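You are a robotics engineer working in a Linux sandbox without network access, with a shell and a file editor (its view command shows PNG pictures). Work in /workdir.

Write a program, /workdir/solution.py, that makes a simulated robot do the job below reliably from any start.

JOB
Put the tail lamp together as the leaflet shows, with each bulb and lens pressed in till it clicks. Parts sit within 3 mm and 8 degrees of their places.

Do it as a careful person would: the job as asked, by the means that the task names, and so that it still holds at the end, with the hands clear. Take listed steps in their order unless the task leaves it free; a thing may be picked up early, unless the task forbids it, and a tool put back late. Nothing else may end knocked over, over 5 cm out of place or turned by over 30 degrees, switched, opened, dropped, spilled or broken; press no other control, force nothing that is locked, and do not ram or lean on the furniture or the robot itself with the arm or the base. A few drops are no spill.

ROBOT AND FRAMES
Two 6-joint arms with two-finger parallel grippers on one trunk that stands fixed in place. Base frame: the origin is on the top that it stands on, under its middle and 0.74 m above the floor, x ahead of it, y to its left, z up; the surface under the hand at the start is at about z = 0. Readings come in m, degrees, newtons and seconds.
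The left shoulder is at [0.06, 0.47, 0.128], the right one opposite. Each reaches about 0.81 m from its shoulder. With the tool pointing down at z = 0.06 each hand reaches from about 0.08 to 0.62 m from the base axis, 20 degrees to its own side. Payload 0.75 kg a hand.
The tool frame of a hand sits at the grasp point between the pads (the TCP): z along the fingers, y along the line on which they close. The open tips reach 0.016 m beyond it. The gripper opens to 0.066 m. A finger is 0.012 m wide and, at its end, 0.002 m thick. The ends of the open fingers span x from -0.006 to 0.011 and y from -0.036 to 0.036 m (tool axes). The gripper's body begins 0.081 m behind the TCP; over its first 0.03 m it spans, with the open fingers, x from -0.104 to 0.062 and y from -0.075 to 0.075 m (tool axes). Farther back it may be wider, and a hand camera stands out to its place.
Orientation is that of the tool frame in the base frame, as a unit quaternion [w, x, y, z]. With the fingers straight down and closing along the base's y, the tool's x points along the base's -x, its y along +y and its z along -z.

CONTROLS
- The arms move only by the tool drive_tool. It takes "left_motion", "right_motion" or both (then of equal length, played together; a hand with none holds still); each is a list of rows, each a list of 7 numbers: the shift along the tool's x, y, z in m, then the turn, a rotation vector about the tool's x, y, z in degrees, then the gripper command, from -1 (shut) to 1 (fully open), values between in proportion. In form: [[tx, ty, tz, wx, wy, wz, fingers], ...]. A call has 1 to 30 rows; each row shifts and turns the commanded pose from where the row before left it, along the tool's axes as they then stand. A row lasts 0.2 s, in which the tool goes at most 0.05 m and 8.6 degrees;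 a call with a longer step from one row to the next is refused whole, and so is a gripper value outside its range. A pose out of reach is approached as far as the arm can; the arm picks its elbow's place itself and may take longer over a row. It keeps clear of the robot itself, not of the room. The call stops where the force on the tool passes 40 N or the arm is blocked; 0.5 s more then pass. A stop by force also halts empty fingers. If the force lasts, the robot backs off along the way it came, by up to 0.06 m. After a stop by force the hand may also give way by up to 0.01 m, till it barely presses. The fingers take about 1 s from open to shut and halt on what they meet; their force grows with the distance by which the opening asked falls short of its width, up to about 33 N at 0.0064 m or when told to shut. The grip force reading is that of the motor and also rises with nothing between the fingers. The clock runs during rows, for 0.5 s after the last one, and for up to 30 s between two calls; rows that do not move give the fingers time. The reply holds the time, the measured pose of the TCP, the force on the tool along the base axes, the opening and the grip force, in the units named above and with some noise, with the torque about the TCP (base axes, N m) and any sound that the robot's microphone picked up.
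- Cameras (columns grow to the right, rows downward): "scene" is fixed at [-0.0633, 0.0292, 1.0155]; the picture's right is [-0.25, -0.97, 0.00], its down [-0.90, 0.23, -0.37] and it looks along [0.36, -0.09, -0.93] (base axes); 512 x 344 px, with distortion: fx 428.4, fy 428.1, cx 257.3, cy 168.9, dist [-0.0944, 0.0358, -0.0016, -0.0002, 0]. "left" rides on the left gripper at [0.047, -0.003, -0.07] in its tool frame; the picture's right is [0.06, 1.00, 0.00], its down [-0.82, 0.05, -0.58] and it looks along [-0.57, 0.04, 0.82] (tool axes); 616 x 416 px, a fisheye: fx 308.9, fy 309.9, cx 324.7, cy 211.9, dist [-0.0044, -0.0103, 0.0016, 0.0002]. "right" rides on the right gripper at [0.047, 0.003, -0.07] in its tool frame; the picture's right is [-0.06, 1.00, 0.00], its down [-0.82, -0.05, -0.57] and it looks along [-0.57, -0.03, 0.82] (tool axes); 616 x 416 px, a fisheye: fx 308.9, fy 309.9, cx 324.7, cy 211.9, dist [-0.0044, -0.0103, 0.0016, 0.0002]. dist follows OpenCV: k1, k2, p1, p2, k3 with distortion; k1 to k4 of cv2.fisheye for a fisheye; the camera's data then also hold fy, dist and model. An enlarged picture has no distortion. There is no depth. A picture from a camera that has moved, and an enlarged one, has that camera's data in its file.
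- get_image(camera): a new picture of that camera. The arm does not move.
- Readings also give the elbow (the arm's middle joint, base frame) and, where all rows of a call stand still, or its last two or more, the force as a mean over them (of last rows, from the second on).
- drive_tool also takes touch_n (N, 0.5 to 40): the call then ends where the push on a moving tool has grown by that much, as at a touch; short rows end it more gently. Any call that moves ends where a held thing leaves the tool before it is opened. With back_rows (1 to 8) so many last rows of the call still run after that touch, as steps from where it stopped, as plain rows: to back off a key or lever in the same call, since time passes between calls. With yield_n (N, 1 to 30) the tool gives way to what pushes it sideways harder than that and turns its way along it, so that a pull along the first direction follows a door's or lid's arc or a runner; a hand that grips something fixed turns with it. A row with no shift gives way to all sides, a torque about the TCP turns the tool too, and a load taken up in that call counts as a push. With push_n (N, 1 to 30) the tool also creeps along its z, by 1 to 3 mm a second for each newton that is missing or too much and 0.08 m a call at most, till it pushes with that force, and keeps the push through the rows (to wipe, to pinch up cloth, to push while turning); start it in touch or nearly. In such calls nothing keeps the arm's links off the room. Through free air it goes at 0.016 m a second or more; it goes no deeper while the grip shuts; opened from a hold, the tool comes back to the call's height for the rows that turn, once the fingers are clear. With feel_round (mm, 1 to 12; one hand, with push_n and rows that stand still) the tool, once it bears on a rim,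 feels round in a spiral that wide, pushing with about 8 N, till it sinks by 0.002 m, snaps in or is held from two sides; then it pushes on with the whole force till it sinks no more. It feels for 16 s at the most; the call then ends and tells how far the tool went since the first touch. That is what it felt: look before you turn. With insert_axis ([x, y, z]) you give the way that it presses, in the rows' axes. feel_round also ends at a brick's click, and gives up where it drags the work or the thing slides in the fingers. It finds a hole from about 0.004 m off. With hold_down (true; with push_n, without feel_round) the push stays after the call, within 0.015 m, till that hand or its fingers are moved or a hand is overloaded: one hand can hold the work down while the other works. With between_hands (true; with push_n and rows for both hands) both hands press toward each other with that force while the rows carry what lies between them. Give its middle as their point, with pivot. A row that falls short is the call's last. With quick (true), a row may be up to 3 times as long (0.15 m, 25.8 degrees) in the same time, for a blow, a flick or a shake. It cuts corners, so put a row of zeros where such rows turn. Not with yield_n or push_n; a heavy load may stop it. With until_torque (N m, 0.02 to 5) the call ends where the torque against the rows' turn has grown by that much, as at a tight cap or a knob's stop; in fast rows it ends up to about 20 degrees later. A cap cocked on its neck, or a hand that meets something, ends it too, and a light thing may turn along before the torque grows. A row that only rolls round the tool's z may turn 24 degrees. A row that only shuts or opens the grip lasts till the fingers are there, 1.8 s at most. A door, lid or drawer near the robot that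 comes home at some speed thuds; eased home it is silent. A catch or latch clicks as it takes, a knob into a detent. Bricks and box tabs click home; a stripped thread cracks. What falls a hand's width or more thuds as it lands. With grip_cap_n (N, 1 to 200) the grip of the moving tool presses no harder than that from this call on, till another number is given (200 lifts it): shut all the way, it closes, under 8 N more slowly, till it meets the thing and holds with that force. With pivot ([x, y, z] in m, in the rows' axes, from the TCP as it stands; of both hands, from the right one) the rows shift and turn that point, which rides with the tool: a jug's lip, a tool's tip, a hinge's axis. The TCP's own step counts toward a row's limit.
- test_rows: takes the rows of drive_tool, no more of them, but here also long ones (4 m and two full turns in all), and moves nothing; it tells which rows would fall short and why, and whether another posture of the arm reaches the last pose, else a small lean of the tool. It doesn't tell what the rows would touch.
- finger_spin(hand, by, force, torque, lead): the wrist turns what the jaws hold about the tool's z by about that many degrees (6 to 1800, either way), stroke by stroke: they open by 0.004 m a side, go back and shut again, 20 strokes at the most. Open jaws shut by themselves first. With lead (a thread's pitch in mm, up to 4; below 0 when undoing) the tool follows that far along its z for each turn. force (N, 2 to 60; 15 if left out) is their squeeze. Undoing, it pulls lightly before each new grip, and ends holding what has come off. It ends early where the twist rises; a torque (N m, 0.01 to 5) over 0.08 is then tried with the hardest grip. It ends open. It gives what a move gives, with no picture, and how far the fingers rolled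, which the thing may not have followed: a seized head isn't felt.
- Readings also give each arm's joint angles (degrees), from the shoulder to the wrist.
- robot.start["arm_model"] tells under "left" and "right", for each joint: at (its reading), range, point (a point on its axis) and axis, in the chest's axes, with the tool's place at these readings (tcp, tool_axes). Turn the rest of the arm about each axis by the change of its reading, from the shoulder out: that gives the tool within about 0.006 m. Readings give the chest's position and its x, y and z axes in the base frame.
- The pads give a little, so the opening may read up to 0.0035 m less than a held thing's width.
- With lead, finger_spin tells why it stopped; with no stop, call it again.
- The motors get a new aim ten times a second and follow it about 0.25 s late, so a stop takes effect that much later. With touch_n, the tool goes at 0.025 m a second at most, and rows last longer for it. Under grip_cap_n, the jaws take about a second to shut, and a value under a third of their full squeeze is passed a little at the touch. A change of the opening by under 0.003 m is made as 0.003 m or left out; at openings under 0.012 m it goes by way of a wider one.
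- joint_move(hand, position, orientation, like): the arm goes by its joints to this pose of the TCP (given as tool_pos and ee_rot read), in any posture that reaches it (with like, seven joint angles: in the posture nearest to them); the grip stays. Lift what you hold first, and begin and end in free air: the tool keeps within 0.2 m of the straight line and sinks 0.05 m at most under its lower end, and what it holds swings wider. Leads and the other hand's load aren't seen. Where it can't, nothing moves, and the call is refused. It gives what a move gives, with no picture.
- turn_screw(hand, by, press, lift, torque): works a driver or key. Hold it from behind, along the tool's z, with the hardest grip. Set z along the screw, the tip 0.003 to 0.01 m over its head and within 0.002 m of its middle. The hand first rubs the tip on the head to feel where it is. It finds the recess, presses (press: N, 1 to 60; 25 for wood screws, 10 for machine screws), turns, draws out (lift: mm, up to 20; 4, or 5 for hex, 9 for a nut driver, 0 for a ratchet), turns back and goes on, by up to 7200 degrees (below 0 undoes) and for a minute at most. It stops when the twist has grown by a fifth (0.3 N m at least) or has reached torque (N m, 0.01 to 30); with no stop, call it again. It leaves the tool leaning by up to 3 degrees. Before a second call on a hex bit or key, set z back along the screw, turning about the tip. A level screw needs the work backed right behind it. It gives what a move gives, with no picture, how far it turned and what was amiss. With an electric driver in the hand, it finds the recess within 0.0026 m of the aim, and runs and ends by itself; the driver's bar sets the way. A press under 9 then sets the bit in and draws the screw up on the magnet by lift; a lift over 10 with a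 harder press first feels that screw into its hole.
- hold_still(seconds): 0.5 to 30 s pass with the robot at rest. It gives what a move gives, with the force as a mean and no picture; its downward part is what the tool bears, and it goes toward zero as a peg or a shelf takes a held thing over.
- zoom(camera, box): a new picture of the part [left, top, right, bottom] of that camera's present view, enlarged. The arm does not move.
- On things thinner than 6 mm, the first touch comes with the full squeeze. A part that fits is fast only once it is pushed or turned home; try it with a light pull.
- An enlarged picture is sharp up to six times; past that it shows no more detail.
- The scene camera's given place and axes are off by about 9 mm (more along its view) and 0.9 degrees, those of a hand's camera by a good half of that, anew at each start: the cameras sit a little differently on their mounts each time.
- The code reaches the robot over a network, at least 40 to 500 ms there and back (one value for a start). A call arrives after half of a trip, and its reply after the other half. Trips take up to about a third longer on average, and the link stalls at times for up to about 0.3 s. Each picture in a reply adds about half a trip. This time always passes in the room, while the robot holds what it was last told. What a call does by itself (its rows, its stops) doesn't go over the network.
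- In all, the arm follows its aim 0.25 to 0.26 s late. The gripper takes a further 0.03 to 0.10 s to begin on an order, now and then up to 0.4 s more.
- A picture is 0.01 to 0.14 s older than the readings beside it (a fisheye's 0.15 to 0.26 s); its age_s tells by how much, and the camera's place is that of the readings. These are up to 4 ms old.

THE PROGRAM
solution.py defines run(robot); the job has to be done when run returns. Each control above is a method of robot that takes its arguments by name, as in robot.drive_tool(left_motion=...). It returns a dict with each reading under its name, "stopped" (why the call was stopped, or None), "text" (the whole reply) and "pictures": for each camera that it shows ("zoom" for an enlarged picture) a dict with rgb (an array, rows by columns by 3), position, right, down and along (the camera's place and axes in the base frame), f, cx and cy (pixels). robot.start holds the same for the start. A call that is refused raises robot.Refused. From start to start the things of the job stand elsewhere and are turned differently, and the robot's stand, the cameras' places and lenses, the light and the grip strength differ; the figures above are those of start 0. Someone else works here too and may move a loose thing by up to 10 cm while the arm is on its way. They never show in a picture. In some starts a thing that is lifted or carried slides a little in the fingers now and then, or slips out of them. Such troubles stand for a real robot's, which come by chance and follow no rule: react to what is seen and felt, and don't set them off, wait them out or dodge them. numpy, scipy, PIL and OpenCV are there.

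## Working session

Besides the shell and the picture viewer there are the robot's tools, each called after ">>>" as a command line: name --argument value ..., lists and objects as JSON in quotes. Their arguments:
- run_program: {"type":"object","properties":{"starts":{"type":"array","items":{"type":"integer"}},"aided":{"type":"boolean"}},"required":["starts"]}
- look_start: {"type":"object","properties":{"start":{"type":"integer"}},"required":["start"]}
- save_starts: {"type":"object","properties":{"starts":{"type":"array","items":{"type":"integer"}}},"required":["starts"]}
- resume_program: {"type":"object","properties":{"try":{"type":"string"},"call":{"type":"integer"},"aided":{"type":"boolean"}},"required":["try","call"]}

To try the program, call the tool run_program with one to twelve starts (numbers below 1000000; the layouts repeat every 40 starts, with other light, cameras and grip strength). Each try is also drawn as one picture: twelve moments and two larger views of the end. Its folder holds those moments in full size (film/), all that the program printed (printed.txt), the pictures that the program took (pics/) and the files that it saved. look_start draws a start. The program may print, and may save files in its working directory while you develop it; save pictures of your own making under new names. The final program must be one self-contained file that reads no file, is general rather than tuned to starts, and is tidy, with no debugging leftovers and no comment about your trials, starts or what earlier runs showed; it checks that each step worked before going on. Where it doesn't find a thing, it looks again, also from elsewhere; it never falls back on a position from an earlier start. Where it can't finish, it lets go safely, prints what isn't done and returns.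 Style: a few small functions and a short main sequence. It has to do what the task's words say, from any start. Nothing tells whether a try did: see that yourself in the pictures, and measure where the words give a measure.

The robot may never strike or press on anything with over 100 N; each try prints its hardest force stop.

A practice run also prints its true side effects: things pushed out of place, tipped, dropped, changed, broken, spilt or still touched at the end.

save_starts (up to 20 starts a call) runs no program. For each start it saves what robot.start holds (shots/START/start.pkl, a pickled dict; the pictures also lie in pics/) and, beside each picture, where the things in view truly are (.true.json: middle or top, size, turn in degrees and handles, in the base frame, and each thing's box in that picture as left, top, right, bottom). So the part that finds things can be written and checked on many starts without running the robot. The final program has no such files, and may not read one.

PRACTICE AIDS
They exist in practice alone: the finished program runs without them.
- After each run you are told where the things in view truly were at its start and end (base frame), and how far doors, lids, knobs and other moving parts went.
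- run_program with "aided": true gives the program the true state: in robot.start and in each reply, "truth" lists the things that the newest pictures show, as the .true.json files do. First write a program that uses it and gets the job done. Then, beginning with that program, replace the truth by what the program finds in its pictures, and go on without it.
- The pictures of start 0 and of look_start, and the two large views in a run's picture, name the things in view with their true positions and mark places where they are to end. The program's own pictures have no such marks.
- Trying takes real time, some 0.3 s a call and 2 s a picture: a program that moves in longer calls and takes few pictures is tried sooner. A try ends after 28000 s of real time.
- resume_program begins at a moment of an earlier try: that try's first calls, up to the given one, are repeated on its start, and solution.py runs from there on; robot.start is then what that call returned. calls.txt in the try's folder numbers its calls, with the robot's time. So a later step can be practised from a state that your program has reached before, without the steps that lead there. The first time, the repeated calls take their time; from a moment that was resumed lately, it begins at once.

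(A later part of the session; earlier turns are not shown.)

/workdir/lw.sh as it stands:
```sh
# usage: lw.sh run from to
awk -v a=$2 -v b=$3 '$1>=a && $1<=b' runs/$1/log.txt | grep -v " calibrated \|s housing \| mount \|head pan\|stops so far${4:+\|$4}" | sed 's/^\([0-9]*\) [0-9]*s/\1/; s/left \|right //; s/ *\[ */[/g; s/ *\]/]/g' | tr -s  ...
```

```bash
cd /workdir && W=175 sh lw.sh 033_start14 205 370 "trued\|spot" | sed 's/measured amber bulb/M/' | awk '{print}' | cut -c1-150
```

```text
205 press 4[4.5, -7.2, 9.0][-1. -1.3 -0.1] 0
206 press 8[3.3, -5.0, 11.4][-0.8 -1.1 0.1] 0
207 press 12[5.1, -6.8, 15.6][-1.5 -0.9 0.3] 0
208 told drive_tool['heard: snap']
208 press 16[2.6, -4.0, 17.4][-0.4 -0.3 1.3] 1
215 examined amber bulb 0.96 0[309. 218.6 7.7][0. 1. 0.] TRUE[307. 218. 8.] -74.0 90[0.0, 0.015]
215 plan amber bulb left True 20.1 15 45 45[316.8 118. 23.5]
218 pregrasp amber bulb 0.86 0.91[1.2 -0.4 -0.7 0.5 -0.2 0.3]
223 gripped amber bulb 13.9 19.0[-1.2 0.2 -0.1 -0.2 -0.3 0.]
229 M 0.81[0.3 0.7 0.1 0.7 1.2 2.2][0.9 85.6 53.8 0.6 1. 3.2] TRUE[316. 115. 73.] 90.0 1[0.054, 0.092]
232 M 0.87[-0.5 0.3 0.3 0.1 0.2 4.9][-1.1 86.8 53. 0.3 0.5 4.9] TRUE[314. 116. 72.] 87.0 1[0.052, 0.091]
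238 M 0.84[-0.1 0.4 0.2 0.4 -0. 3.3][-1.1 87.9 35.8 0.3 -0.1 3.] TRUE[314. 117. 54.] 82.0 1[0.035, 0.074]
243 M 0.85[0.7 -0.4 0.3 -0.4 -0.6 -1.2][1. 87.5 36.2 -0.5 -0.5 -1.2] TRUE[316. 117. 55.] 79.0 2[0.036, 0.074]
249 M 0.84[-0.8 0.6 -0.3 0.7 0.8 3.5][-1.1 88.9 34.7 0.7 0.8 3.5] TRUE[314. 119. 53.] 80.0 1[0.034, 0.072]
254 M 0.83[0.2 0.2 0.1 0.6 -0.4 1.5][-0.1 88.3 34.6 0.8 -0.1 1.6] TRUE[315. 117. 53.] 76.0 2[0.034, 0.072]
255 lowered[0.5, -0.3, 6.8][-0.1 -3. 5.]
257 M 0.87[-1.9 -0.2 0.5 1.1 2.9 1.][-1.9 84.8 28.8 0.4 2.7 0.4] TRUE[315. 116. 47.] 82.0 6[0.028, 0.067]
261 M 0.89[-2.1 -0.4 0. -0.8 3.4 -1.8][-1.7 87.3 34.4 -0.7 3.7 -1.7] TRUE[316. 119. 53.] 82.0 7[0.033, 0.073]
266 M 0.84[0.6 0.3 0. 0.9 -0.2 0.3][0.3 89.2 35.6 1.2 -0.5 0.5] TRUE[317. 120. 54.] 85.0 10[0.034, 0.075]
269 M 0.85[1.2 -0. 0.4 0.5 -2.1 -37.3][1. 88.7 35. 0.8 -2.1 -37.2] TRUE[316. 120. 54.] 84.0 9[0.033, 0.074]
273 M 0.84[-3.6 0.8 -0.3 1.9 6.1 -0.2][-2.5 90.2 34. 2.2 5.9 -0.3] TRUE[316. 121. 53.] 122.0 8[0.032, 0.073]
274 lowered[-2.3, 0.1, 2.9][1.7 -4. 7.3]
276 M 0.86[0.7 3. 0.6 6.2 -1.6 2.6][3.6 87.8 31.1 5.5 -3. 2.6] TRUE[319. 117. 50.] 125.0 11[0.029, 0.07]
277 TROUBLE amber bulb the left amber bulb sits too far askew in the hand
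292 examined amber bulb 0.9 0[319.8 244.7 8.5][0.2 1. 0.] TRUE[319. 244. 8.] -11.0 90[-0.002, 0.017]
292 plan amber bulb left True 16.58 15 45 45[316.8 118. 23.5]
295 pregrasp amber bulb 0.88 0.83[-0.2 -1.3 -0.3 0.6 -0.2 0.1]
301 gripped amber bulb 13.8 19.3[-1.3 0.8 -0.7 -0.4 -0.2 0.]
307 M 0.85[0.4 1.1 -0.3 1.4 -0.6 4.8][-0.7 85. 53.9 1.7 -1. 5.5] TRUE[314. 113. 73.] 93.0 0[0.054, 0.092]
311 M 0.84[0. 0.2 0.1 0.9 0.5 6.5][1.1 87.3 51.7 0.9 0.4 6.8] TRUE[316. 116. 71.] 87.0 2[0.051, 0.09]
317 M 0.86[-0.3 0.4 0.2 0.5 0.4 -2.6][1. 87.9 51.7 0.7 0.5 -2.5] TRUE[316. 117. 70.] 81.0 2[0.051, 0.09]
320 M 0.84[-0.2 -0.1 1.2 -0.3 1.4 3.6][-0.3 88.4 35.9 -0.3 1.3 3.7] TRUE[315. 118. 54.] 83.0 3[0.035, 0.073]
321 lowered[3.1, 2.2, 9.5][-0.7 -1.2 5.1]
323 M 0.86[0.7 3.1 0.2 6.5 -2.2 0.3][0.3 90.1 29.1 6.2 -2.7 -0.3] TRUE[314. 117. 47.] 84.0 5[0.027, 0.067]
329 M 0.85[0.7 -0. 0.3 -0.2 -1.7 0.7][0.5 88.1 35.7 0. -1.7 1.1] TRUE[315. 117. 54.] 85.0 2[0.035, 0.073]
330 lowered[-1.5, 2.8, 10.4][-0. 1.1 5.1]
332 M 0.9[0.2 0.6 -0.3 1.6 -0.7 -1.2][0.6 90. 29. 1.4 -1. -1.7] TRUE[315. 119. 47.] 84.0 2[0.028, 0.066]
337 M 0.88[0. -0.7 -0.2 -1.4 -0.2 0.4][1.3 87.5 35.2 -1.4 0. 0.6] TRUE[316. 117. 53.] 86.0 4[0.034, 0.073]
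338 lowered[-6.8, 4.5, 8.5][0.4 0.2 4.9]
340 M 0.88[0.1 1. 0.1 2.3 -0.1 0.][0.5 89.5 28.6 2.1 -0.9 -0.5] TRUE[315. 118. 47.] 86.0 1[0.028, 0.066]
344 M 0.83[-0.2 -0.2 0.1 -0.4 0.2 1.5][-1.3 88.2 35.5 -0.5 0.1 1.7] TRUE[314. 118. 54.] 87.0 3[0.034, 0.073]
345 lowered[-5.3, 4.3, 9.7][-0.1 0.9 4.8]
347 M 0.89[1. 0.6 0.3 1.1 -1.9 -0.4][1. 89.6 28.7 0.7 -2. -0.6] TRUE[315. 119. 47.] 85.0 2[0.027, 0.066]
351 M 0.82[-1.3 -2. -0.6 -3.1 2. -1.5][-1.4 87.2 34.3 -3.2 2. -1.4] TRUE[314. 119. 52.] 86.0 3[0.033, 0.072]
354 M 0.9[0.4 1.3 0.7 1.8 -0.2 0.1][0.4 90.1 35.2 1.9 -0.3 0.3] TRUE[315. 119. 53.] 88.0 0[0.034, 0.072]
357 M 0.83[-0.9 -1.9 -0.3 -3.1 1.2 -0.9][-0.7 87.1 35.8 -3.1 1.3 -0.9] TRUE[315. 119. 54.] 88.0 2[0.034, 0.073]
363 M 0.87[0.9 1.3 0.3 2.2 -1.2 0.3][0.2 90.8 35. 2.2 -1. 0.2] TRUE[315. 120. 53.] 88.0 2[0.034, 0.073]
364 lowered[-8.1, 4.6, 12.0][-0.7 -0.4 7.1]
366 M 0.85[0.9 2.9 0.9 6.6 -1.8 -0.2][0.1 90.8 31.5 5.8 -2.3 -0.8] TRUE[314. 119. 50.] 88.0 6[0.03, 0.069]
367 TROUBLE amber bulb the left amber bulb sits too far askew in the hand
```

```bash
cd /workdir && wc -l src/*.py && cat src/a_geom.py src/b_vision.py src/c_shapes.py
```

```text
   66 src/a_geom.py
  234 src/b_vision.py
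  103 src/c_shapes.py
  166 src/d_arm.py
  128 src/e_bench.py
  227 src/f_find.py
  133 src/g_plan.py
  237 src/h_work.py
   42 src/z_log.py
 1336 total
"""Puts the tail lamp together: reflector, stop bulb, amber bulbs, stop lens, indicator lenses.

Lengths are in mm, angles in degrees, and poses are 4 x 4 matrices in the base frame.
"""
from collections import namedtuple
from contextlib import suppress
from functools import cache
from itertools import product

import cv2
import numpy as np
from numpy.linalg import inv, norm
from scipy.optimize import least_squares
from scipy.spatial import ConvexHull
from scipy.spatial.transform import Rotation


# ---------------------------------------------------------------- geometry

def frame(rot=np.eye(3), pos=(0, 0, 0)):
    pose = np.eye(4)
    pose[:3, :3], pose[:3, 3] = rot, pos
    return pose


def shift(x=0, y=0, z=0):
    pose = np.zeros((*np.broadcast(x, y, z).shape, 4, 4)) + np.eye(4)
    pose[..., 0, 3], pose[..., 1, 3], pose[..., 2, 3] = x, y, z
    return pose


def turn(axis, angle):
    i, j = {'x': (1, 2), 'y': (2, 0), 'z': (0, 1)}[axis]
    pose = np.zeros((*np.shape(angle), 4, 4)) + np.eye(4)
    pose[..., i, i] = pose[..., j, j] = np.cos(np.radians(angle))
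    pose[..., j, i] = np.sin(np.radians(angle))
    pose[..., i, j] = -pose[..., j, i]
    return pose


def twist(v):
    """The pose given by a shift and a rotation vector."""
    return frame(Rotation.from_rotvec(v[3:], degrees=True).as_matrix(), v[:3])


def untwist(pose):
    return np.r_[pose[:3, 3], Rotation.from_matrix(pose[:3, :3]).as_rotvec(degrees=True)]


def apply(pose, points):
    return np.asarray(points) @ pose[:3, :3].T + pose[:3, 3]


def unit(v):
    return v / (norm(v, axis=-1, keepdims=True) + 1e-12)


def heading(v):
    return np.degrees(np.arctan2(v[1], v[0]))


def angle(a, b):
    return np.degrees(np.arccos(np.clip(unit(np.array(a)) @ unit(np.array(b)), -1, 1)))


DOWN = turn('y', 180)


# ---------------------------------------------------------------- matching shapes to pictures

# Brightness and warmth (red less blue) of the materials that always look the same.
LOOKS = {'table': (0, 0), 'wood': (0, 1), 'wall': (-1, -0.2), 'floor': (0.5, 0), 'finger': (-2, 0), 'paper': (2, 0),
         'amber': (0, 3), 'red': (0, 3), 'glass': (1, -0.3)}


class Shape:
    """A union of convex solids, each given as a material and its corners, with points along their edges.

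    Solids whose material is 'hollow' are cut out of the others instead, from the outside in.
    """

    def __init__(self, solids, spacing=3):
        self.materials = np.array([material for material, _ in solids])
        self.corners = np.vstack([corners for _, corners in solids]).astype(float)
        self.planes, ends, shares, first = [], [], [], 0
        for _, corners in solids:
            hull = ConvexHull(corners)
            self.planes.append(np.unique(hull.equations.round(5), axis=0))
            for face, side in np.argwhere(hull.neighbors > np.arange(hull.nsimplex)[:, None]):
                if hull.equations[face, :3] @ hull.equations[hull.neighbors[face, side], :3] < 0.999:
                    a, b = np.delete(hull.simplices[face], side) + first
                    count = max(1, round(norm(self.corners[a] - self.corners[b]) / spacing))
                    ends += [(a, b)] * count
                    shares += list((np.arange(count) + 0.5) / count)
            first += len(corners)
        self.ends, self.shares = np.array(ends), np.array(shares)[:, None]
        start, end = self.corners[self.ends.T]
        self.points, self.tangents = start + (end - start) * self.shares, unit(end - start)
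        self.middle = (self.corners.min(0) + self.corners.max(0)) / 2
        self.radius = norm(self.corners - self.middle, axis=1).max()

    def distance(self, points):
        """About how far each point is from the shape, whose hollows count as open at the top."""
        solid, hollow = np.inf, -np.inf
        for planes, material in zip(self.planes, self.materials):
            gaps = planes[:, :3] @ points.T + planes[:, 3:]
            if material == 'hollow':
                hollow = np.maximum(hollow, -gaps[planes[:, 2] < 0.99].max(0))
            else:
                solid = np.minimum(solid, gaps.max(0))
        return np.maximum(solid, hollow)


def cast(bodies, eye, rays):
    """The distance and the material that each ray meets first; bodies are pairs of a shape and a pose."""
    depth, material = np.full(len(rays), np.inf), np.full(len(rays), 'table', 'U12')
    for shape, pose in bodies:
        origin, local = apply(inv(pose), eye), (rays @ pose[:3, :3]).T
        spans = []
        for planes, name in zip(shape.planes, shape.materials):
            slope = planes[:, :3] @ local + 1e-12
            reach = -(planes @ np.r_[origin, 1])[:, None] / slope
            spans.append((np.where(slope < 0, reach, -np.inf).max(0), np.where(slope < 0, np.inf, reach).min(0), name))
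        hollows = [span for span in spans if span[2] == 'hollow']
        for near, far, name in spans[:len(spans) - len(hollows)]:
            wall = near
            for enter, leave, _ in hollows:
                wall = np.where((enter < wall) & (wall < leave), leave, wall)
            hit = (wall < far) & (far > 0) & (wall < depth)
            depth[hit], material[hit] = wall[hit], np.where(wall > near, 'hollow', name)[hit]
    return depth, material


def given_pose(picture):
    u, _, vt = np.linalg.svd(np.array([picture['right'], picture['down'], picture['along']]).T)
    return frame(u @ vt, np.array(picture['position']) * 1000)


class View:
    """A picture, the pose of its camera, and the bodies of the arms as they stood."""

    def __init__(self, picture, pose, arms=()):
        self.pose, self.arms, self.rgb = pose, arms, np.asarray(picture['rgb'], np.float32)
        self.focal = np.array([picture['f'], picture.get('fy', picture['f'])])
        self.centre = np.array([picture['cx'], picture['cy']]) - 0.5
        self.fisheye, self.dist = picture.get('model') == 'fisheye', picture.get('dist', np.zeros(5))
        self.size = np.array(self.rgb.shape[1::-1])

    @property
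    def eye(self):
        return self.pose[:3, 3]

    def project(self, points):
        local = apply(inv(self.pose), points)
        flat, depth = local[..., :2], local[..., 2:]
        if self.fisheye:
            angle = np.arctan2(norm(flat, axis=-1, keepdims=True), depth)
            flat = unit(flat) * angle * np.polyval([*self.dist[::-1], 1], angle ** 2)
        else:
            k1, k2, p1, p2, k3 = self.dist
            flat = flat / np.maximum(depth, 0.01)
            square = np.minimum((flat ** 2).sum(-1, keepdims=True), 2)
            flat = flat * (np.polyval([k3, k2, k1, 1], square) + 2 * flat @ [[p2], [p1]]) + square * [p2, p1]
        return flat * self.focal + self.centre

    def shows(self, points):
        pixels = self.project(points)
        return ((pixels > 3) & (pixels < self.size - 4)).all(-1) & (unit(points - self.eye) @ self.pose[:3, 2] > 0.5)

    def scale(self, point):
        """Pixels to the mm at a point."""
        return norm(self.project(point + self.pose[:3, 0]) - self.project(point))

    def tones(self, pixels, blur):
        """Brightness, warmth and a level to measure contrast by, at these pixels."""
        rgb = cv2.GaussianBlur(128 * (self.rgb / 128) ** 1.5, (0, 0), blur)
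        rgb = cv2.remap(rgb, pixels.astype(np.float32), None, cv2.INTER_CUBIC, borderMode=cv2.BORDER_REPLICATE)
        grey = rgb.mean(-1)
        return np.stack([grey, 2 * (rgb[..., 0] - rgb[..., 2])], -1), grey + 25


def outline(view, shape, pose, others=()):
    """The edge points that show between two materials: indices, sideways directions and the change of look."""
    points = apply(pose, shape.points)
    index = np.flatnonzero(view.shows(points))
    sight = points[index] - view.eye
    depth = norm(sight, axis=1)
    side = unit(np.cross(sight, shape.tangents[index] @ pose[:3, :3].T))
    (near_a, a), (near_b, b) = (cast([(shape, pose), *others], view.eye, unit(sight + side * s)) for s in (0.1, -0.1))
    keep = (a != b) & (np.minimum(near_a, near_b) > depth - 1.5)
    look_a, look_b = (np.array([LOOKS.get(m, (np.nan, np.nan)) for m in names[keep]]).reshape(-1, 2) for names in (a, b))
    return index[keep], side[keep], np.nan_to_num(unit(look_a - look_b))


def shares(normals):
    """Weights that add up to 1 and make the edges of each direction count alike."""
    normals = unit(normals)
    return (normals @ inv(normals.T @ normals + np.eye(2)) * normals).sum(1) / 2


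Match = namedtuple('Match', 'index pixels normal offset weight')
Fit = namedtuple('Fit', 'pose quality')


def match(view, shape, pose, others, reach):
    """The three strongest edges of the picture within reach of each outline point; normals are scaled to give mm."""
    index, side, change = outline(view, shape, pose, [*view.arms, *others])
    if not len(index):
        return Match(index, side[:, :2], side[:, :2], side, side)
    points, scale = apply(pose, shape.points[index]), view.scale(apply(pose, shape.middle))
    pixels = view.project(points)
    normal = unit(view.project(points + shape.tangents[index] @ pose[:3, :3].T * 0.1) - pixels)[:, ::-1] * (1, -1)
    normal *= np.sign(((view.project(points + side) - pixels) * normal).sum(1))[:, None]
    step = max(2, reach * scale) / 12
    steps, blur = np.arange(-14, 15) * step, max(0.7, 1.5 * step)
    tones, level = view.tones(pixels[:, None] + normal[:, None] * steps[:, None], blur)
    slope = np.gradient(tones, steps, axis=1) / level.mean(1)[:, None, None] * np.hypot(blur, 1) * 2.5
    edge = np.where(change.any(1)[:, None], (slope * change[:, None]).sum(2), norm(slope, axis=2))
    before, here, after = edge[:, :-2], edge[:, 1:-1], edge[:, 2:]
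    peaks = np.where((here >= before) & (here > after) & (here > 0.03), here, 0)
    offset = steps[1:-1] + step * np.clip(0.5 * (before - after) / np.minimum(before - 2 * here + after, -1e-9), -1, 1)
    best = np.arange(len(index))[:, None], np.argsort(-peaks)[:, :3]
    return Match(index, pixels, normal / scale, offset[best] / scale, np.minimum(peaks[best] / 0.15, 1))


def fit(views, shape, pose, slack, others=(), reaches=(4, 2.5, 1.5, 0.7), axes=None, play=0.7):
    """Moves a shape till its outline lies on the pictures' edges; quality is the share of the outline that does.

    Slack is how far it may be expected to shift along and turn about the given axes, and play how far the other
    cameras may be off against the first. At each reach, the best of many nearby trials is kept.
    """
    axes = shift(*apply(pose, shape.middle)) if axes is None else axes

    def poses(v):
        moved = axes @ twist(v[:6] * slack) @ inv(axes) @ pose
        return [moved] + [shift(*view.pose[:3, :2] @ off * play) @ moved for view, off in zip(views[1:], v[6:].reshape(-1, 2))]

    def outline_shift(v):
        return np.concatenate([((view.project(apply(seen, shape.points[m.index])) - m.pixels) * m.normal).sum(1)
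                               for view, seen, m in zip(views, poses(v), matches)])

    v, random = np.zeros(4 + 2 * len(views)), np.random.default_rng(0)
    for reach in reaches:
        matches = [match(view, shape, seen, others, reach) for view, seen in zip(views, poses(v))]
        offset, weight = np.vstack([m.offset for m in matches]), np.vstack([m.weight for m in matches])
        if len(weight) < 12:
            return Fit(pose, 0)
        trust = np.vstack([m.weight * min(1, 60 / (1 + len(m.index))) for m in matches]) / (0.4 * reach) ** 2
        share = np.concatenate([shares(m.normal) for m in matches]) / len(views)
        prior = np.eye(len(v))
        slope = np.array([outline_shift(v + e) for e in prior * 1e-5]) * 1e5
        trials = random.multivariate_normal(0 * v, inv(slope * share @ slope.T / (0.25 * reach) ** 2 + prior), round(10 * reach ** 2))
        trials[0] = 0
        for width in np.array([0.3, 0.25, 0.2, 0.15, 0.15]) * max(reach, 1.5):
            error = (trials @ slope)[..., None] - offset
            pull = trust / (1 + (error / width) ** 2) ** 2
            trials -= np.linalg.solve(slope * pull.sum(2)[:, None] @ slope.T + prior,
                                      ((pull * error).sum(2) @ slope.T + v + trials)[..., None])[..., 0]
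        agreement = (weight / (1 + (((trials @ slope)[..., None] - offset) / width) ** 4)).max(2) @ share
        best = np.argmax(agreement - 0.01 * ((v + trials) ** 2).sum(1))
        v = v + trials[best]
    return Fit(poses(v)[0], float(agreement[best]))


def search(view, shape, poses, span, cell):
    """Slides each of the poses over the table by up to span; gives the best places as Fits, the best first."""
    middle = apply(poses[0], shape.middle)
    inner, outer = round(span / cell), round(2 * shape.radius / cell)
    axis = np.arange(-inner - outer, inner + outer + 1) * cell
    ground = middle + np.stack(np.broadcast_arrays(axis[:, None], axis, 0), -1)
    tones, level = view.tones(view.project(ground), max(0.7, 0.8 * cell * view.scale(middle)))
    free = np.isinf(cast(view.arms, view.eye, unit(ground - view.eye).reshape(-1, 3))[0]).reshape(level.shape)
    shown = cv2.erode(np.float32(free & view.shows(ground)), np.ones((5, 5)))
    slope = np.stack(np.gradient(tones, axis=(0, 1)), -1) * (3 * shown / level)[..., None, None]

    @cache
    def response(angle, *change):
        across, along = (slope @ turn('z', angle)[:2, k].astype('f') for k in (0, 1))
        edge = across @ np.float32(change) if any(change) else norm(across, axis=2)
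        return np.clip((edge - 0.7 * norm(along, axis=2)) / 0.25, -0.4, 1)

    def flattened(points):
        return (view.eye + (points - view.eye) * (middle[2] - view.eye[2]) / (points - view.eye)[:, 2:] - middle)[:, :2]

    scores = np.zeros((len(poses), 2 * inner + 1, 2 * inner + 1), 'f')
    for score, pose in zip(scores, poses):
        index, side, change = outline(view, shape, pose)
        points = apply(pose, shape.points[index])
        spots = flattened(points)
        normal = (flattened(points + shape.tangents[index] @ pose[:3, :3].T) - spots)[:, ::-1] * (1, -1)
        normal *= np.sign(((flattened(points + side) - spots) * normal).sum(1))[:, None]
        picks = np.searchsorted(np.cumsum(shares(normal)), (np.arange(100) + 0.5) / 100)
        for k, count in zip(*np.unique(picks[picks < len(index)], return_counts=True)):
            i, j = np.clip(np.round(spots[k] / cell).astype(int) + outer, 0, 2 * outer)
            window = response(round(heading(normal[k]) / 15) * 15, *change[k].round(1))
            score += window[i:i + len(score), j:j + len(score)] * (count / 100)
    top = 0.99 * scores.max(0) + 0.01 * cv2.GaussianBlur(scores.max(0), (0, 0), 2)
    peaks = np.argwhere((top == cv2.dilate(top, np.ones((int(shape.radius / cell / 2) * 2 + 1,) * 2))) & (top > 0.1))
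    found = [Fit(shift(*(p - inner) * cell) @ poses[scores[:, p[0], p[1]].argmax()], top[p[0], p[1]]) for p in peaks]
    return sorted(found, key=lambda f: -f.quality)[:8] or [Fit(poses[0], 0)]


# ---------------------------------------------------------------- the things

def ring(half_x, half_y, z, cut=0, x=0, y=0):
    """The corners of a level rectangle, cut off by so much."""
    return [(x + i * a, y + j * b, z) for i in (-1, 1) for j in (-1, 1) for a, b in ((half_x - cut, half_y), (half_x, half_y - cut))]


def block(half_x, half_y, low, high, cut=0, x=0, y=0):
    return ring(half_x, half_y, low, cut, x, y) + ring(half_x, half_y, high, cut, x, y)


def housing_shape():
    solids = [('wood', block(49.9, 140, 0.8, 10)), ('wall', block(32, 119.1, 15.6, 19.3)), ('floor', block(26, 113.1, 19, 20.85))]
    for s in (-1, 1):
        section = (30.9, 19), (30.9, 32.4), (28, 32.4), (26, 26.4), (26, 19)
        solids.append(('wall', [(s * x, y, z) for x, z in section for y in (-118, 118)]))
        for section in (((118, 19), (118, 32.4), (115.1, 32.4), (113.1, 26.4), (113.1, 19)),
                        ((63.05, 19), (63.05, 26.4), (61.05, 32.4), (56.05, 32.4), (54.05, 26.4), (54.05, 19))):
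            solids.append(('wall', [(x, s * y, z) for y, z in section for x in (-30, 30)]))
    for half_x, half_y, y in ((5.5, 11, 0), (5.05, 8.5, SIDE_SOCKET), (5.05, 8.5, -SIDE_SOCKET)):
        solids += [('socket', block(half_x, half_y, 20.85, 31.3, y=y)), ('socket top', block(half_x, half_y, 31.3, 31.4, y=y))]
    return Shape(solids, 4)


def bulb_shape(glass, profile, base, half_thick, half_wide):
    """A bulb that stands on the tip of its wedge; the profile gives the glass's radius by height."""
    around = np.radians(np.arange(0, 360, 20))
    return Shape([(glass, [(r * np.cos(a), r * np.sin(a), z) for z, r in profile for a in around]),
                  (base, ring(half_thick - 0.5, half_wide - 0.7, 0) + block(half_thick, half_wide, 1.6, 12.5))], 1.2)


def lens_shape(colour, half_y, height):
    return Shape([(colour, block(25.7, half_y - 3.3, 0, 8, 4)),
                  (colour, ring(29, half_y, 7, 5.5) + ring(27.7, half_y - 1.3, height - 1.7, 3.4) + ring(26.7, half_y - 2.3, height, 2.9))])


def fingers(gap):
    """Each finger tapers to its tip, and its inner face leans inward."""
    return [('finger', [(x, s * (gap / 2 + y), TIP) for x in (-2.9, 7.1) for y in (0, 1.7)]
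             + [(x, s * (gap / 2 + y), -62) for x in (-31.2, 22.3) for y in (8, 37)]) for s in (-1, 1)]


@cache
def hand_shape(gap):
    """The fingers as they are, and the rest of the hand with some room to spare."""
    body = block(46, 79, -115, -77, x=8), block(39, 30, -139, -84, x=-69), block(22, 24, -115, -80, x=46), block(39, 39, -225, -111)
    return Shape(fingers(gap) + [('arm', corners) for corners in body], 10)


SIDE_SOCKET, TIP, WIDEST = 88.05, 16, 66
HOUSING = housing_shape()
RACK = Shape([('wood', block(27.5, 80, 0, 8))] + [('rack', block(9, half, 8, 21, y=y)) for y, half in ((-50, 11), (0, 14), (50, 11))], 4)
LEAFLET = Shape([('paper', ring(96, 210, 0) + ring(1, 210, 265, x=38))], 10)
REFLECTOR = Shape([('chrome', ring(11, 17, 0) + block(21.6, 48.1, 19.2, 25.9, 5)), ('rim', block(21.6, 48.1, 25.9, 26, 5)),
                   ('hollow', ring(9.5, 15.5, 2) + block(19.5, 46, 21, 26.02, 4)), ('hollow', block(6, 11.8, -0.02, 2.02))], 2.5)
STOP_BULB = bulb_shape('glass', ((12.1, 8.15), (24.1, 13.1), (34, 13), (41, 10.35), (45.8, 3.5)), 'wedge', 2.55, 7.9)
AMBER_BULB = bulb_shape('amber', ((12, 4.75), (19.6, 7.6), (31.1, 7.45), (34.9, 6.05), (37.7, 2.3)), 'amber', 1.35, 4.75)
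STOP_LENS, INDICATOR_LENS = lens_shape('red', 57, 45.7), lens_shape('amber', 28, 39)

FOREARM = Shape([('arm', block(30, 45, -25, 300))], 25)
SHOULDER_TOP = Shape([('arm', block(50, 60, 250, 310, x=30))], 60)
ROOM = Shape([('table', block(900, 900, -200, 0)), ('room', block(900, 200, 0, 900, y=-812)), ('room', block(200, 900, 0, 900, x=900)),
              ('arm', block(30, 30, 0, 900, 17)), ('arm', block(50, 50, 0, 60, 29))]
             + [('arm', corners) for y in (-470, 470) for corners in (block(106, 106, 0, 25, 62, 60, y), block(90, 90, 0, 175, 53, 60, y))], 900)


class Part(namedtuple('Part', 'name shape tint period width grip bites squeeze y hover entry release seat')):
    """A part: its colour, after how many degrees of yaw it looks the same, how it is held, and where it goes.

    It is held across its width at the height grip, with the fingertips one of bites beyond. Its foot clears all in
    the housing at the height hover, enters its place at entry, may be let go at release, and is home at seat.
    """

    @property
    def is_bulb(self):
        return 'bulb' in self.name

    def lying(self, tilt):
        """Its pose on the table, tilted so, with its middle over the origin."""
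        pose = tilt @ shift(*-self.shape.middle)
        return shift(z=-apply(pose, self.shape.corners)[:, 2].min()) @ pose

    def resting(self, roll=0):
        return self.lying(turn('x', 90 * self.is_bulb) @ turn('z', roll))

    def tumbles(self):
        """The other poses in which a fall may leave it: on any side, on the table or the housing, or aslant over an edge."""
        sides = [] if self.is_bulb else [turn('y', 61)] if self.shape is REFLECTOR else [turn('y', 90), turn('x', 90)]
        flat = [self.lying(side) for side in sides + [DOWN] * bool(sides)]
        aslant = [self.lying(turn(axis, 25) @ self.resting()) for axis in 'xy'[:2 - self.is_bulb]]
        return flat + [shift(z=self.seat)] + [shift(z=26) @ pose for pose in flat or [self.resting()]] + [shift(z=z) @ pose for pose in aslant for z in (4, 24)]


GREY, AMBER, RED = (0, 0), (0.24, 0.23), (0.48, 0)
PARTS = [Part('reflector', REFLECTOR, GREY, 180, 43, 22, (12, 9, 6, 2), 20, 0, 50, 31.4, 25, 20.85),
         Part('stop bulb', STOP_BULB, GREY, 360, 26, 32, (9, 7, 4), 20, 0, 58, 31.4, 25, 20.2),
         Part('left amber bulb', AMBER_BULB, AMBER, 360, 15, 25.5, (5.5, 4.2, 3), 20, SIDE_SOCKET, 52, 31.4, 23.5, 20.2),
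         Part('right amber bulb', AMBER_BULB, AMBER, 360, 15, 25.5, (5.5, 4.2, 3), 20, -SIDE_SOCKET, 52, 31.4, 23.5, 20.2),
         Part('stop lens', STOP_LENS, RED, 180, 57, 25, (8, 4), 30, 0, 80, 47, 27.3, 26.2),
         Part('left indicator lens', INDICATOR_LENS, AMBER, 90, 57, 22, (8, 4), 30, SIDE_SOCKET, 82, 32.4, 27.3, 26.2),
         Part('right indicator lens', INDICATOR_LENS, AMBER, 90, 57, 22, (8, 4), 30, -SIDE_SOCKET, 82, 32.4, 27.3, 26.2)]
```

```bash
cd /workdir && cat src/d_arm.py src/e_bench.py
```

```text
# ---------------------------------------------------------------- the arms

LOW, HIGH = np.array([(-40, -70, 25, -165, 10, -171), (76.2, 67, 165, 165, 122, 171)])    # joint range in use
FRICTION = np.array([0.28, 0.66, 0.45, 0.1, 0.1, 0.28])      # how far a moving joint trails its aim
SAG = np.array([0, 2.36, 1.65, 2.5, 2, 0]) / 1000            # how far a joint hangs, by its lever
GIVE = np.array([1.33, 0.216, 0.252, 5.7, 1.55, 5.7]) / 1000   # how far a joint gives way, by its torque
PARK = np.array([5, -15, 90, 0, 90, 0])


class Trouble(Exception):
    """A step did not go as meant."""


class Link:
    """The robot's controls. Keeps both arms' readings fresh, counts the snaps that are heard, and takes a refusal as Trouble."""

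    def __init__(self, robot):
        self.robot, self.start, self.snaps = robot, robot.start, 0
        self.arms = [Arm(self, 'left'), Arm(self, 'right')]

    def call(self, control, **arguments):
        try:
            reply = getattr(self.robot, control)(**arguments)
        except self.robot.Refused as refusal:
            raise Trouble(refusal) from refusal
        self.snaps += reply['text'].count('snap')
        for arm in self.arms if control != 'zoom' else ():
            arm.note(reply)
        return reply


class Arm:
    """One arm. Its true joint angles q are the read ones plus zero, which may depart from usual_zero in one posture.

    To bring the read angles to goal, the motors are given an aim that makes up for sag, for the drag of friction,
    and for the bias that is left over. Mount is the camera's pose on the tool.
    """

    def __init__(self, link, name):
        self.link, self.name, self.side = link, name, 1 if name == 'left' else -1
        self.zero, self.usual_zero, self.bias = np.zeros((3, 6))
        self.opening, self.load, self.blocked = WIDEST, None, []
        self.note(link.start)
        self.goal, self.aim, self.adrift = self.read, self.read, True
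        self.mount = inv(self.tool) @ given_pose(link.start['pictures'][name])

    @property
    def q(self):
        return self.read + self.zero

    @property
    def tool(self):
        return self.fk(self.q)

    def links(self, q):
        upper = shift(60, 470 * self.side, 128) @ turn('z', -self.side * q[0]) @ turn('y', q[1])
        fore = upper @ shift(60, 0, 300) @ turn('y', q[2])
        wrist = fore @ shift(z=300) @ turn('z', -self.side * q[3]) @ turn('y', q[4])
        return upper, fore, wrist, wrist @ turn('z', -self.side * q[5]) @ shift(z=199.7)

    def fk(self, q):
        return self.links(q)[3]

    def ik(self, tool):
        """The joint angles for a tool pose, or for an array of them."""
        x, y, z = np.moveaxis((tool @ (0, 0, -199.7, 1))[..., :3] - (60, 470 * self.side, 128), -1, 0)
        upper = np.hypot(60, 300)
        bend = np.arccos(np.clip((x * x + y * y + z * z - upper ** 2 - 300 ** 2) / (600 * upper), -1, 1))
        pitch = np.arctan2(np.hypot(x, y), z) - np.arctan2(300 * np.sin(bend), upper + 300 * np.cos(bend))
        swing, pitch, bend, crank = heading((x, y)), np.degrees(pitch), np.degrees(bend), heading((300, 60))
        rest = np.moveaxis(turn('y', -pitch - bend) @ turn('z', -swing) @ tool, (-2, -1), (0, 1))
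        roll, tip, spin = heading(rest[:, 2]), heading((rest[2, 2], np.hypot(*rest[:2, 2]))), heading((-rest[2, 0], rest[2, 1]))
        return np.stack([-self.side * swing, pitch - crank, bend + crank, -self.side * roll, tip, -self.side * spin], -1)

    def reaches(self, q, spare=0):
        return ((LOW + spare < q - self.zero) & (q - self.zero < HIGH - spare)).all()

    def dread(self, q):
        """What it costs that joint angles are near those at which the arm was once stopped."""
        return sum(30 * np.exp(-norm((q - self.zero - stop)[..., :5], axis=-1) / 12) for stop in self.blocked)

    def levers(self, q):
        """Each joint's torque (N mm) for a force of 1 N that the tool exerts downward."""
        upper, fore, wrist, tool = self.links(q)
        axes = [(0, 0, 1), upper[:3, 1], fore[:3, 1], -self.side * fore[:3, 2], wrist[:3, 1], -self.side * tool[:3, 2]]
        return -np.cross(axes, [(tool - link)[:3, 3] for link in (upper, upper, fore, wrist, wrist, wrist)])[:, 2]

    def bodies(self, q, gap=None):
        upper, fore, _, tool = self.links(q)
        return [(hand_shape(round(self.gap if gap is None else gap)), tool), (FOREARM, fore), (SHOULDER_TOP, upper)]

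    def note(self, reply):
        w, *xyz = reply[self.name + '_ee_rot']
        self.read = self.ik(frame(Rotation.from_quat([*xyz, w]).as_matrix(), np.array(reply[self.name + '_tool_pos']) * 1000))
        self.gap, self.reply = reply[self.name + '_finger_gap'] * 1000, reply

    def anchor(self):
        """Commands the present pose outright, so that the aim, from which all rows count, is known."""
        self.goal, self.aim = self.read, self.read - SAG * self.levers(self.read)
        pose = self.fk(self.aim)
        *xyz, w = Rotation.from_matrix(pose[:3, :3]).as_quat().tolist()
        self.link.call('joint_move', hand=self.name, position=(pose[:3, 3] / 1000).tolist(), orientation=[w, *xyz],
                       like=np.insert(self.aim, 2, 0).tolist())
        self.adrift = False

    def steps(self, start, end):
        """The rows, in mm, that turn all joints evenly from start to end."""
        count, pace = 1, 25 if self.load else 45
        while True:
            poses = [self.fk(q) for q in np.linspace(start, end, count + 1)]
            steps = np.array([untwist(inv(a) @ b) for a, b in zip(poses, poses[1:])])
            excess = max(norm(steps[:, :3], axis=1).max() / pace, norm(steps[:, 3:], axis=1).max() / 8.4)
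            if excess <= 1:
                return list(steps)
            count = int(count * excess) + 1

    def send(self, aims, **options):
        """Leads the arm's aim through these read joint angles."""
        steps = [step for pair in zip([self.aim, *aims], aims) for step in self.steps(*pair)]
        rows = [[*(step[:3] / 1000).tolist(), *step[3:].tolist(), 2 * self.opening / WIDEST - 1] for step in steps]
        for first in range(0, len(rows), 30):
            self.link.call('drive_tool', **{self.name + '_motion': rows[first:first + 30]}, **options)
            if self.reply['stopped'] or 'out of reach' in self.reply['text']:
                self.give_up(self.reply['stopped'] or 'a pose was out of reach')
        self.aim = aims[-1]

    def follow(self, path, push=0):
        """Moves through these joint angles and comes to rest, pushing down by so many N; then eases off, lest it creep on."""
        aims, drag = [], 0
        for q in path:
            drag, self.goal = np.clip(drag + (q - self.zero - self.goal) / 0.07, -1, 1), q - self.zero
            aims.append(self.goal + (GIVE * push - SAG) * self.levers(q) + FRICTION * drag + self.bias)
        self.send(list(np.minimum(aims + aims[-1:] * 2 + [aims[-1] - FRICTION * drag], HIGH + (0.2, 2, 2, 2, 2, 2))))
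        log('moved', self.name, push, goal=self.goal, read=self.read, aim=self.aim, drag=drag, bias=self.bias, force=self.reply[self.name + '_force'])

    def glide(self, tool, step=10, push=0):
        """Moves straight to a pose."""
        start = self.fk(self.goal + self.zero)
        way = untwist(inv(start) @ tool)
        count = int(max(norm(way[:3]), 3 * norm(way[3:])) / step) + 1
        self.follow([self.ik(start @ twist(way * k / count)) for k in range(1, count + 1)], push)

    def settle(self, tool, tolerance=0.8, run_up=(0, 0, 8), tries=4):
        """Comes to a pose with a run-up in which every joint moves, and again till the fingertips are within tolerance."""
        goal = self.ik(tool)
        back = self.ik(shift(*run_up) @ tool) - goal
        wiggle = np.copysign(np.maximum(0.5 - abs(back), 0), back)
        for attempt in range(tries):
            self.bias = self.bias + (0.55 * (goal - self.q) if attempt else 0)
            self.follow([goal + back * k + wiggle * k * k for k in (1, 0.6, 0.3, 0.1, 0)])
            miss = ((self.tool - tool) @ (0, 0, TIP, 1))[:3]
            if norm(miss * (1, 1, 0.35)) < tolerance:
                break
            if norm(miss) > 12:
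                self.give_up('something is in the way')

    def give_up(self, why):
        self.goal, self.aim, self.adrift, self.bias = self.read, self.read, True, 0
        self.blocked.append(self.read)
        raise Trouble(why)

    def grip(self, opening, **options):
        self.opening = min(opening, WIDEST)
        self.send([self.aim], **options)


# ---------------------------------------------------------------- the bench: what is where, and ways round it

def clearance(bodies, obstacles, least=30):
    """How near the bodies come to the obstacles, if nearer than least."""
    edges = np.vstack([apply(pose, np.vstack([shape.corners, shape.points])) for shape, pose in bodies])
    corners = np.vstack([apply(pose, shape.corners) for shape, pose in obstacles])
    for points, (shape, pose) in (*product([edges], obstacles), *product([corners], bodies)):
        near = apply(inv(pose), points[norm(points - apply(pose, shape.middle), axis=1) < shape.radius + least])
        if len(near):
            least = shape.distance(near).min(initial=least)
    return least


class Bench:
    def __init__(self, robot):
        self.link = Link(robot)
        self.arms = self.link.arms
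        self.scene = View(robot.start['pictures']['scene'], given_pose(robot.start['pictures']['scene']))
        self.things = {}                                     # name: (shape, pose)
        self.handled, self.fitted = set(), set()             # the names of the parts that were gripped, and that are in
        self.random = np.random.default_rng(0)

    @property
    def housing(self):
        return self.things['housing'][1]

    def pose(self, part):
        return self.bodies_by_name()[part.name][1]

    def middle(self, part):
        return apply(self.pose(part), part.shape.middle)

    def put(self, part, pose):
        self.things[part.name] = part.shape, pose

    def seats(self, part, height):
        """The two poses in which a part fits its place, with its foot at this height."""
        return self.housing @ shift(0, part.y, height) @ turn('z', (0, 180))

    def home(self, part):
        return min(self.seats(part, part.seat), key=lambda seat: norm(seat - self.pose(part)))

    def other(self, arm):
        return self.arms[arm is self.arms[0]]

    def bodies_by_name(self):
        return self.things | {arm.load.part.name: (arm.load.part.shape, arm.tool @ arm.load.pose) for arm in self.arms if arm.load}

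    def bodies(self, *but):
        """All things, held or not, but for those named."""
        return [body for name, body in self.bodies_by_name().items() if name not in but]

    def look(self, arm, point, radius):
        """An enlarged view of what lies within radius of a point, by an arm's camera or, with no arm, the scene's."""
        name = arm.name if arm else 'scene'
        whole = View(self.link.start['pictures'][name], arm.tool @ arm.mount) if arm else self.scene
        half = np.clip(radius * whole.scale(point), 35, whole.size.min() / 2)
        middle = np.clip(whole.project(point), half, whole.size - half)
        box = np.r_[middle - half, middle + half].round().astype(int).tolist()
        return View(self.link.call('zoom', camera=name, box=box)['pictures']['zoom'], whole.pose, self.screens(arm))

    def screens(self, arm):
        """The bodies of the arms that may hide things from an arm's camera, or from the scene's."""
        bodies = [body for other in self.arms if other is not arm for body in other.bodies(other.q)]
        return bodies + ([(Shape(fingers(arm.gap), 99), arm.tool)] if arm else [])

    def obstacles(self, arm):
        other = self.other(arm)
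        return [(ROOM, np.eye(4)), *other.bodies(other.q), *self.bodies(arm.load and arm.load.part.name)]

    def room_for(self, arm, path):
        """The least clearance of an arm and its load along a path; none at all if that is out of reach."""
        if not all(arm.reaches(q) for q in path):
            return -np.inf
        bodies = [body for q in path for body in arm.bodies(q)]
        bodies += [(arm.load.part.shape, arm.fk(q) @ arm.load.pose) for q in path if arm.load]
        return clearance(bodies, self.obstacles(arm))

    def travel(self, arm, goal):
        """Takes the arm through free air to these joint angles, by way of another posture if need be."""
        first, arm.zero, arm.bias = 20 * arm.adrift, arm.usual_zero, 0
        if arm.adrift or arm.tool[2, 3] > 150:
            arm.anchor()

        def room(path):
            poses = [arm.fk(q) for q in path]
            low = min(apply(tool, (0, 0, TIP))[2] for tool in poses) - min(60, arm.tool[2, 3] - 22, arm.fk(goal)[2, 3] - 22)
            return self.room_for(arm, path) if low > 0 else -np.inf

        def leg(start, end):
            return list(np.linspace(start, end, int(abs(end - start)[:5].sum() / 3 + abs(end - start)[5] / 8) + 2)[1:])

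        start = np.clip(arm.q, LOW + arm.zero + 0.1, HIGH + arm.zero - 0.1)
        margin = min(12, max(0, room([goal]) - 2), self.room_for(arm, [start]) - 2)
        for attempt in range(first, 250):
            spread = min(1, attempt / 60) * np.array([25, 20, 25, 30, 30, 80])
            via = start + (goal - start) * self.random.uniform(0, 1, 6) + self.random.normal(0, spread) - spread * [0, 0.4, 0.4, 0, 0, 0]
            stops = [via, via, goal] if attempt else [goal]
            if room(stops[:1]) > margin and room(leg(start, stops[0])) > margin and room(leg(stops[0], goal)) > margin:
                return arm.follow(stops)
        raise Trouble('found no free way')

    def park(self, arm):
        if abs(arm.q - PARK).max() > 5:
            self.travel(arm, PARK)

    def vantage(self, arm, point, distance, cost, spare=45, others=()):
        """Moves the arm's camera to a free view of a point: the one whose line of sight and posture cost least."""
        yaw, lean, side, farther = np.array(list(product(range(0, 360, 15), range(-60, 61, 10), (-20, 0, 20), (1, 1.3, 1.7)))).T
        tools = turn('z', yaw) @ turn('x', side) @ turn('y', lean) @ DOWN
        ways = tools[:, :3, :3] @ unit(apply(arm.mount, (0, -27, 100)) - arm.mount[:3, 3])
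        eyes = point - ways * distance * farther[:, None]
        postures = arm.ik(shift(*(eyes - tools[:, :3, :3] @ arm.mount[:3, 3]).T) @ tools)
        costs = abs(side) / 4 + 40 * farther + abs(postures - arm.q).max(1) / 20
        costs = {n: costs[n] + cost(ways[n], q) for n, q in enumerate(postures) if arm.reaches(q, 1.5) and ways[n, 2] < -0.3}

        def is_free(n):
            q, hidden = postures[n], cast(self.obstacles(arm), eyes[n], ways[n][None])[0] < distance * farther[n] - spare
            return not hidden and arm.fk(q)[2, 3] > 60 and clearance(arm.bodies(q), [*self.obstacles(arm), *others]) > 16

        for _ in range(3):
            with suppress(Trouble, StopIteration):
                best = next(filter(is_free, sorted(costs, key=lambda n: costs[n] + arm.dread(postures[n]))))
                del costs[best]
                return self.travel(arm, postures[best])
        raise Trouble('found no free view')
```

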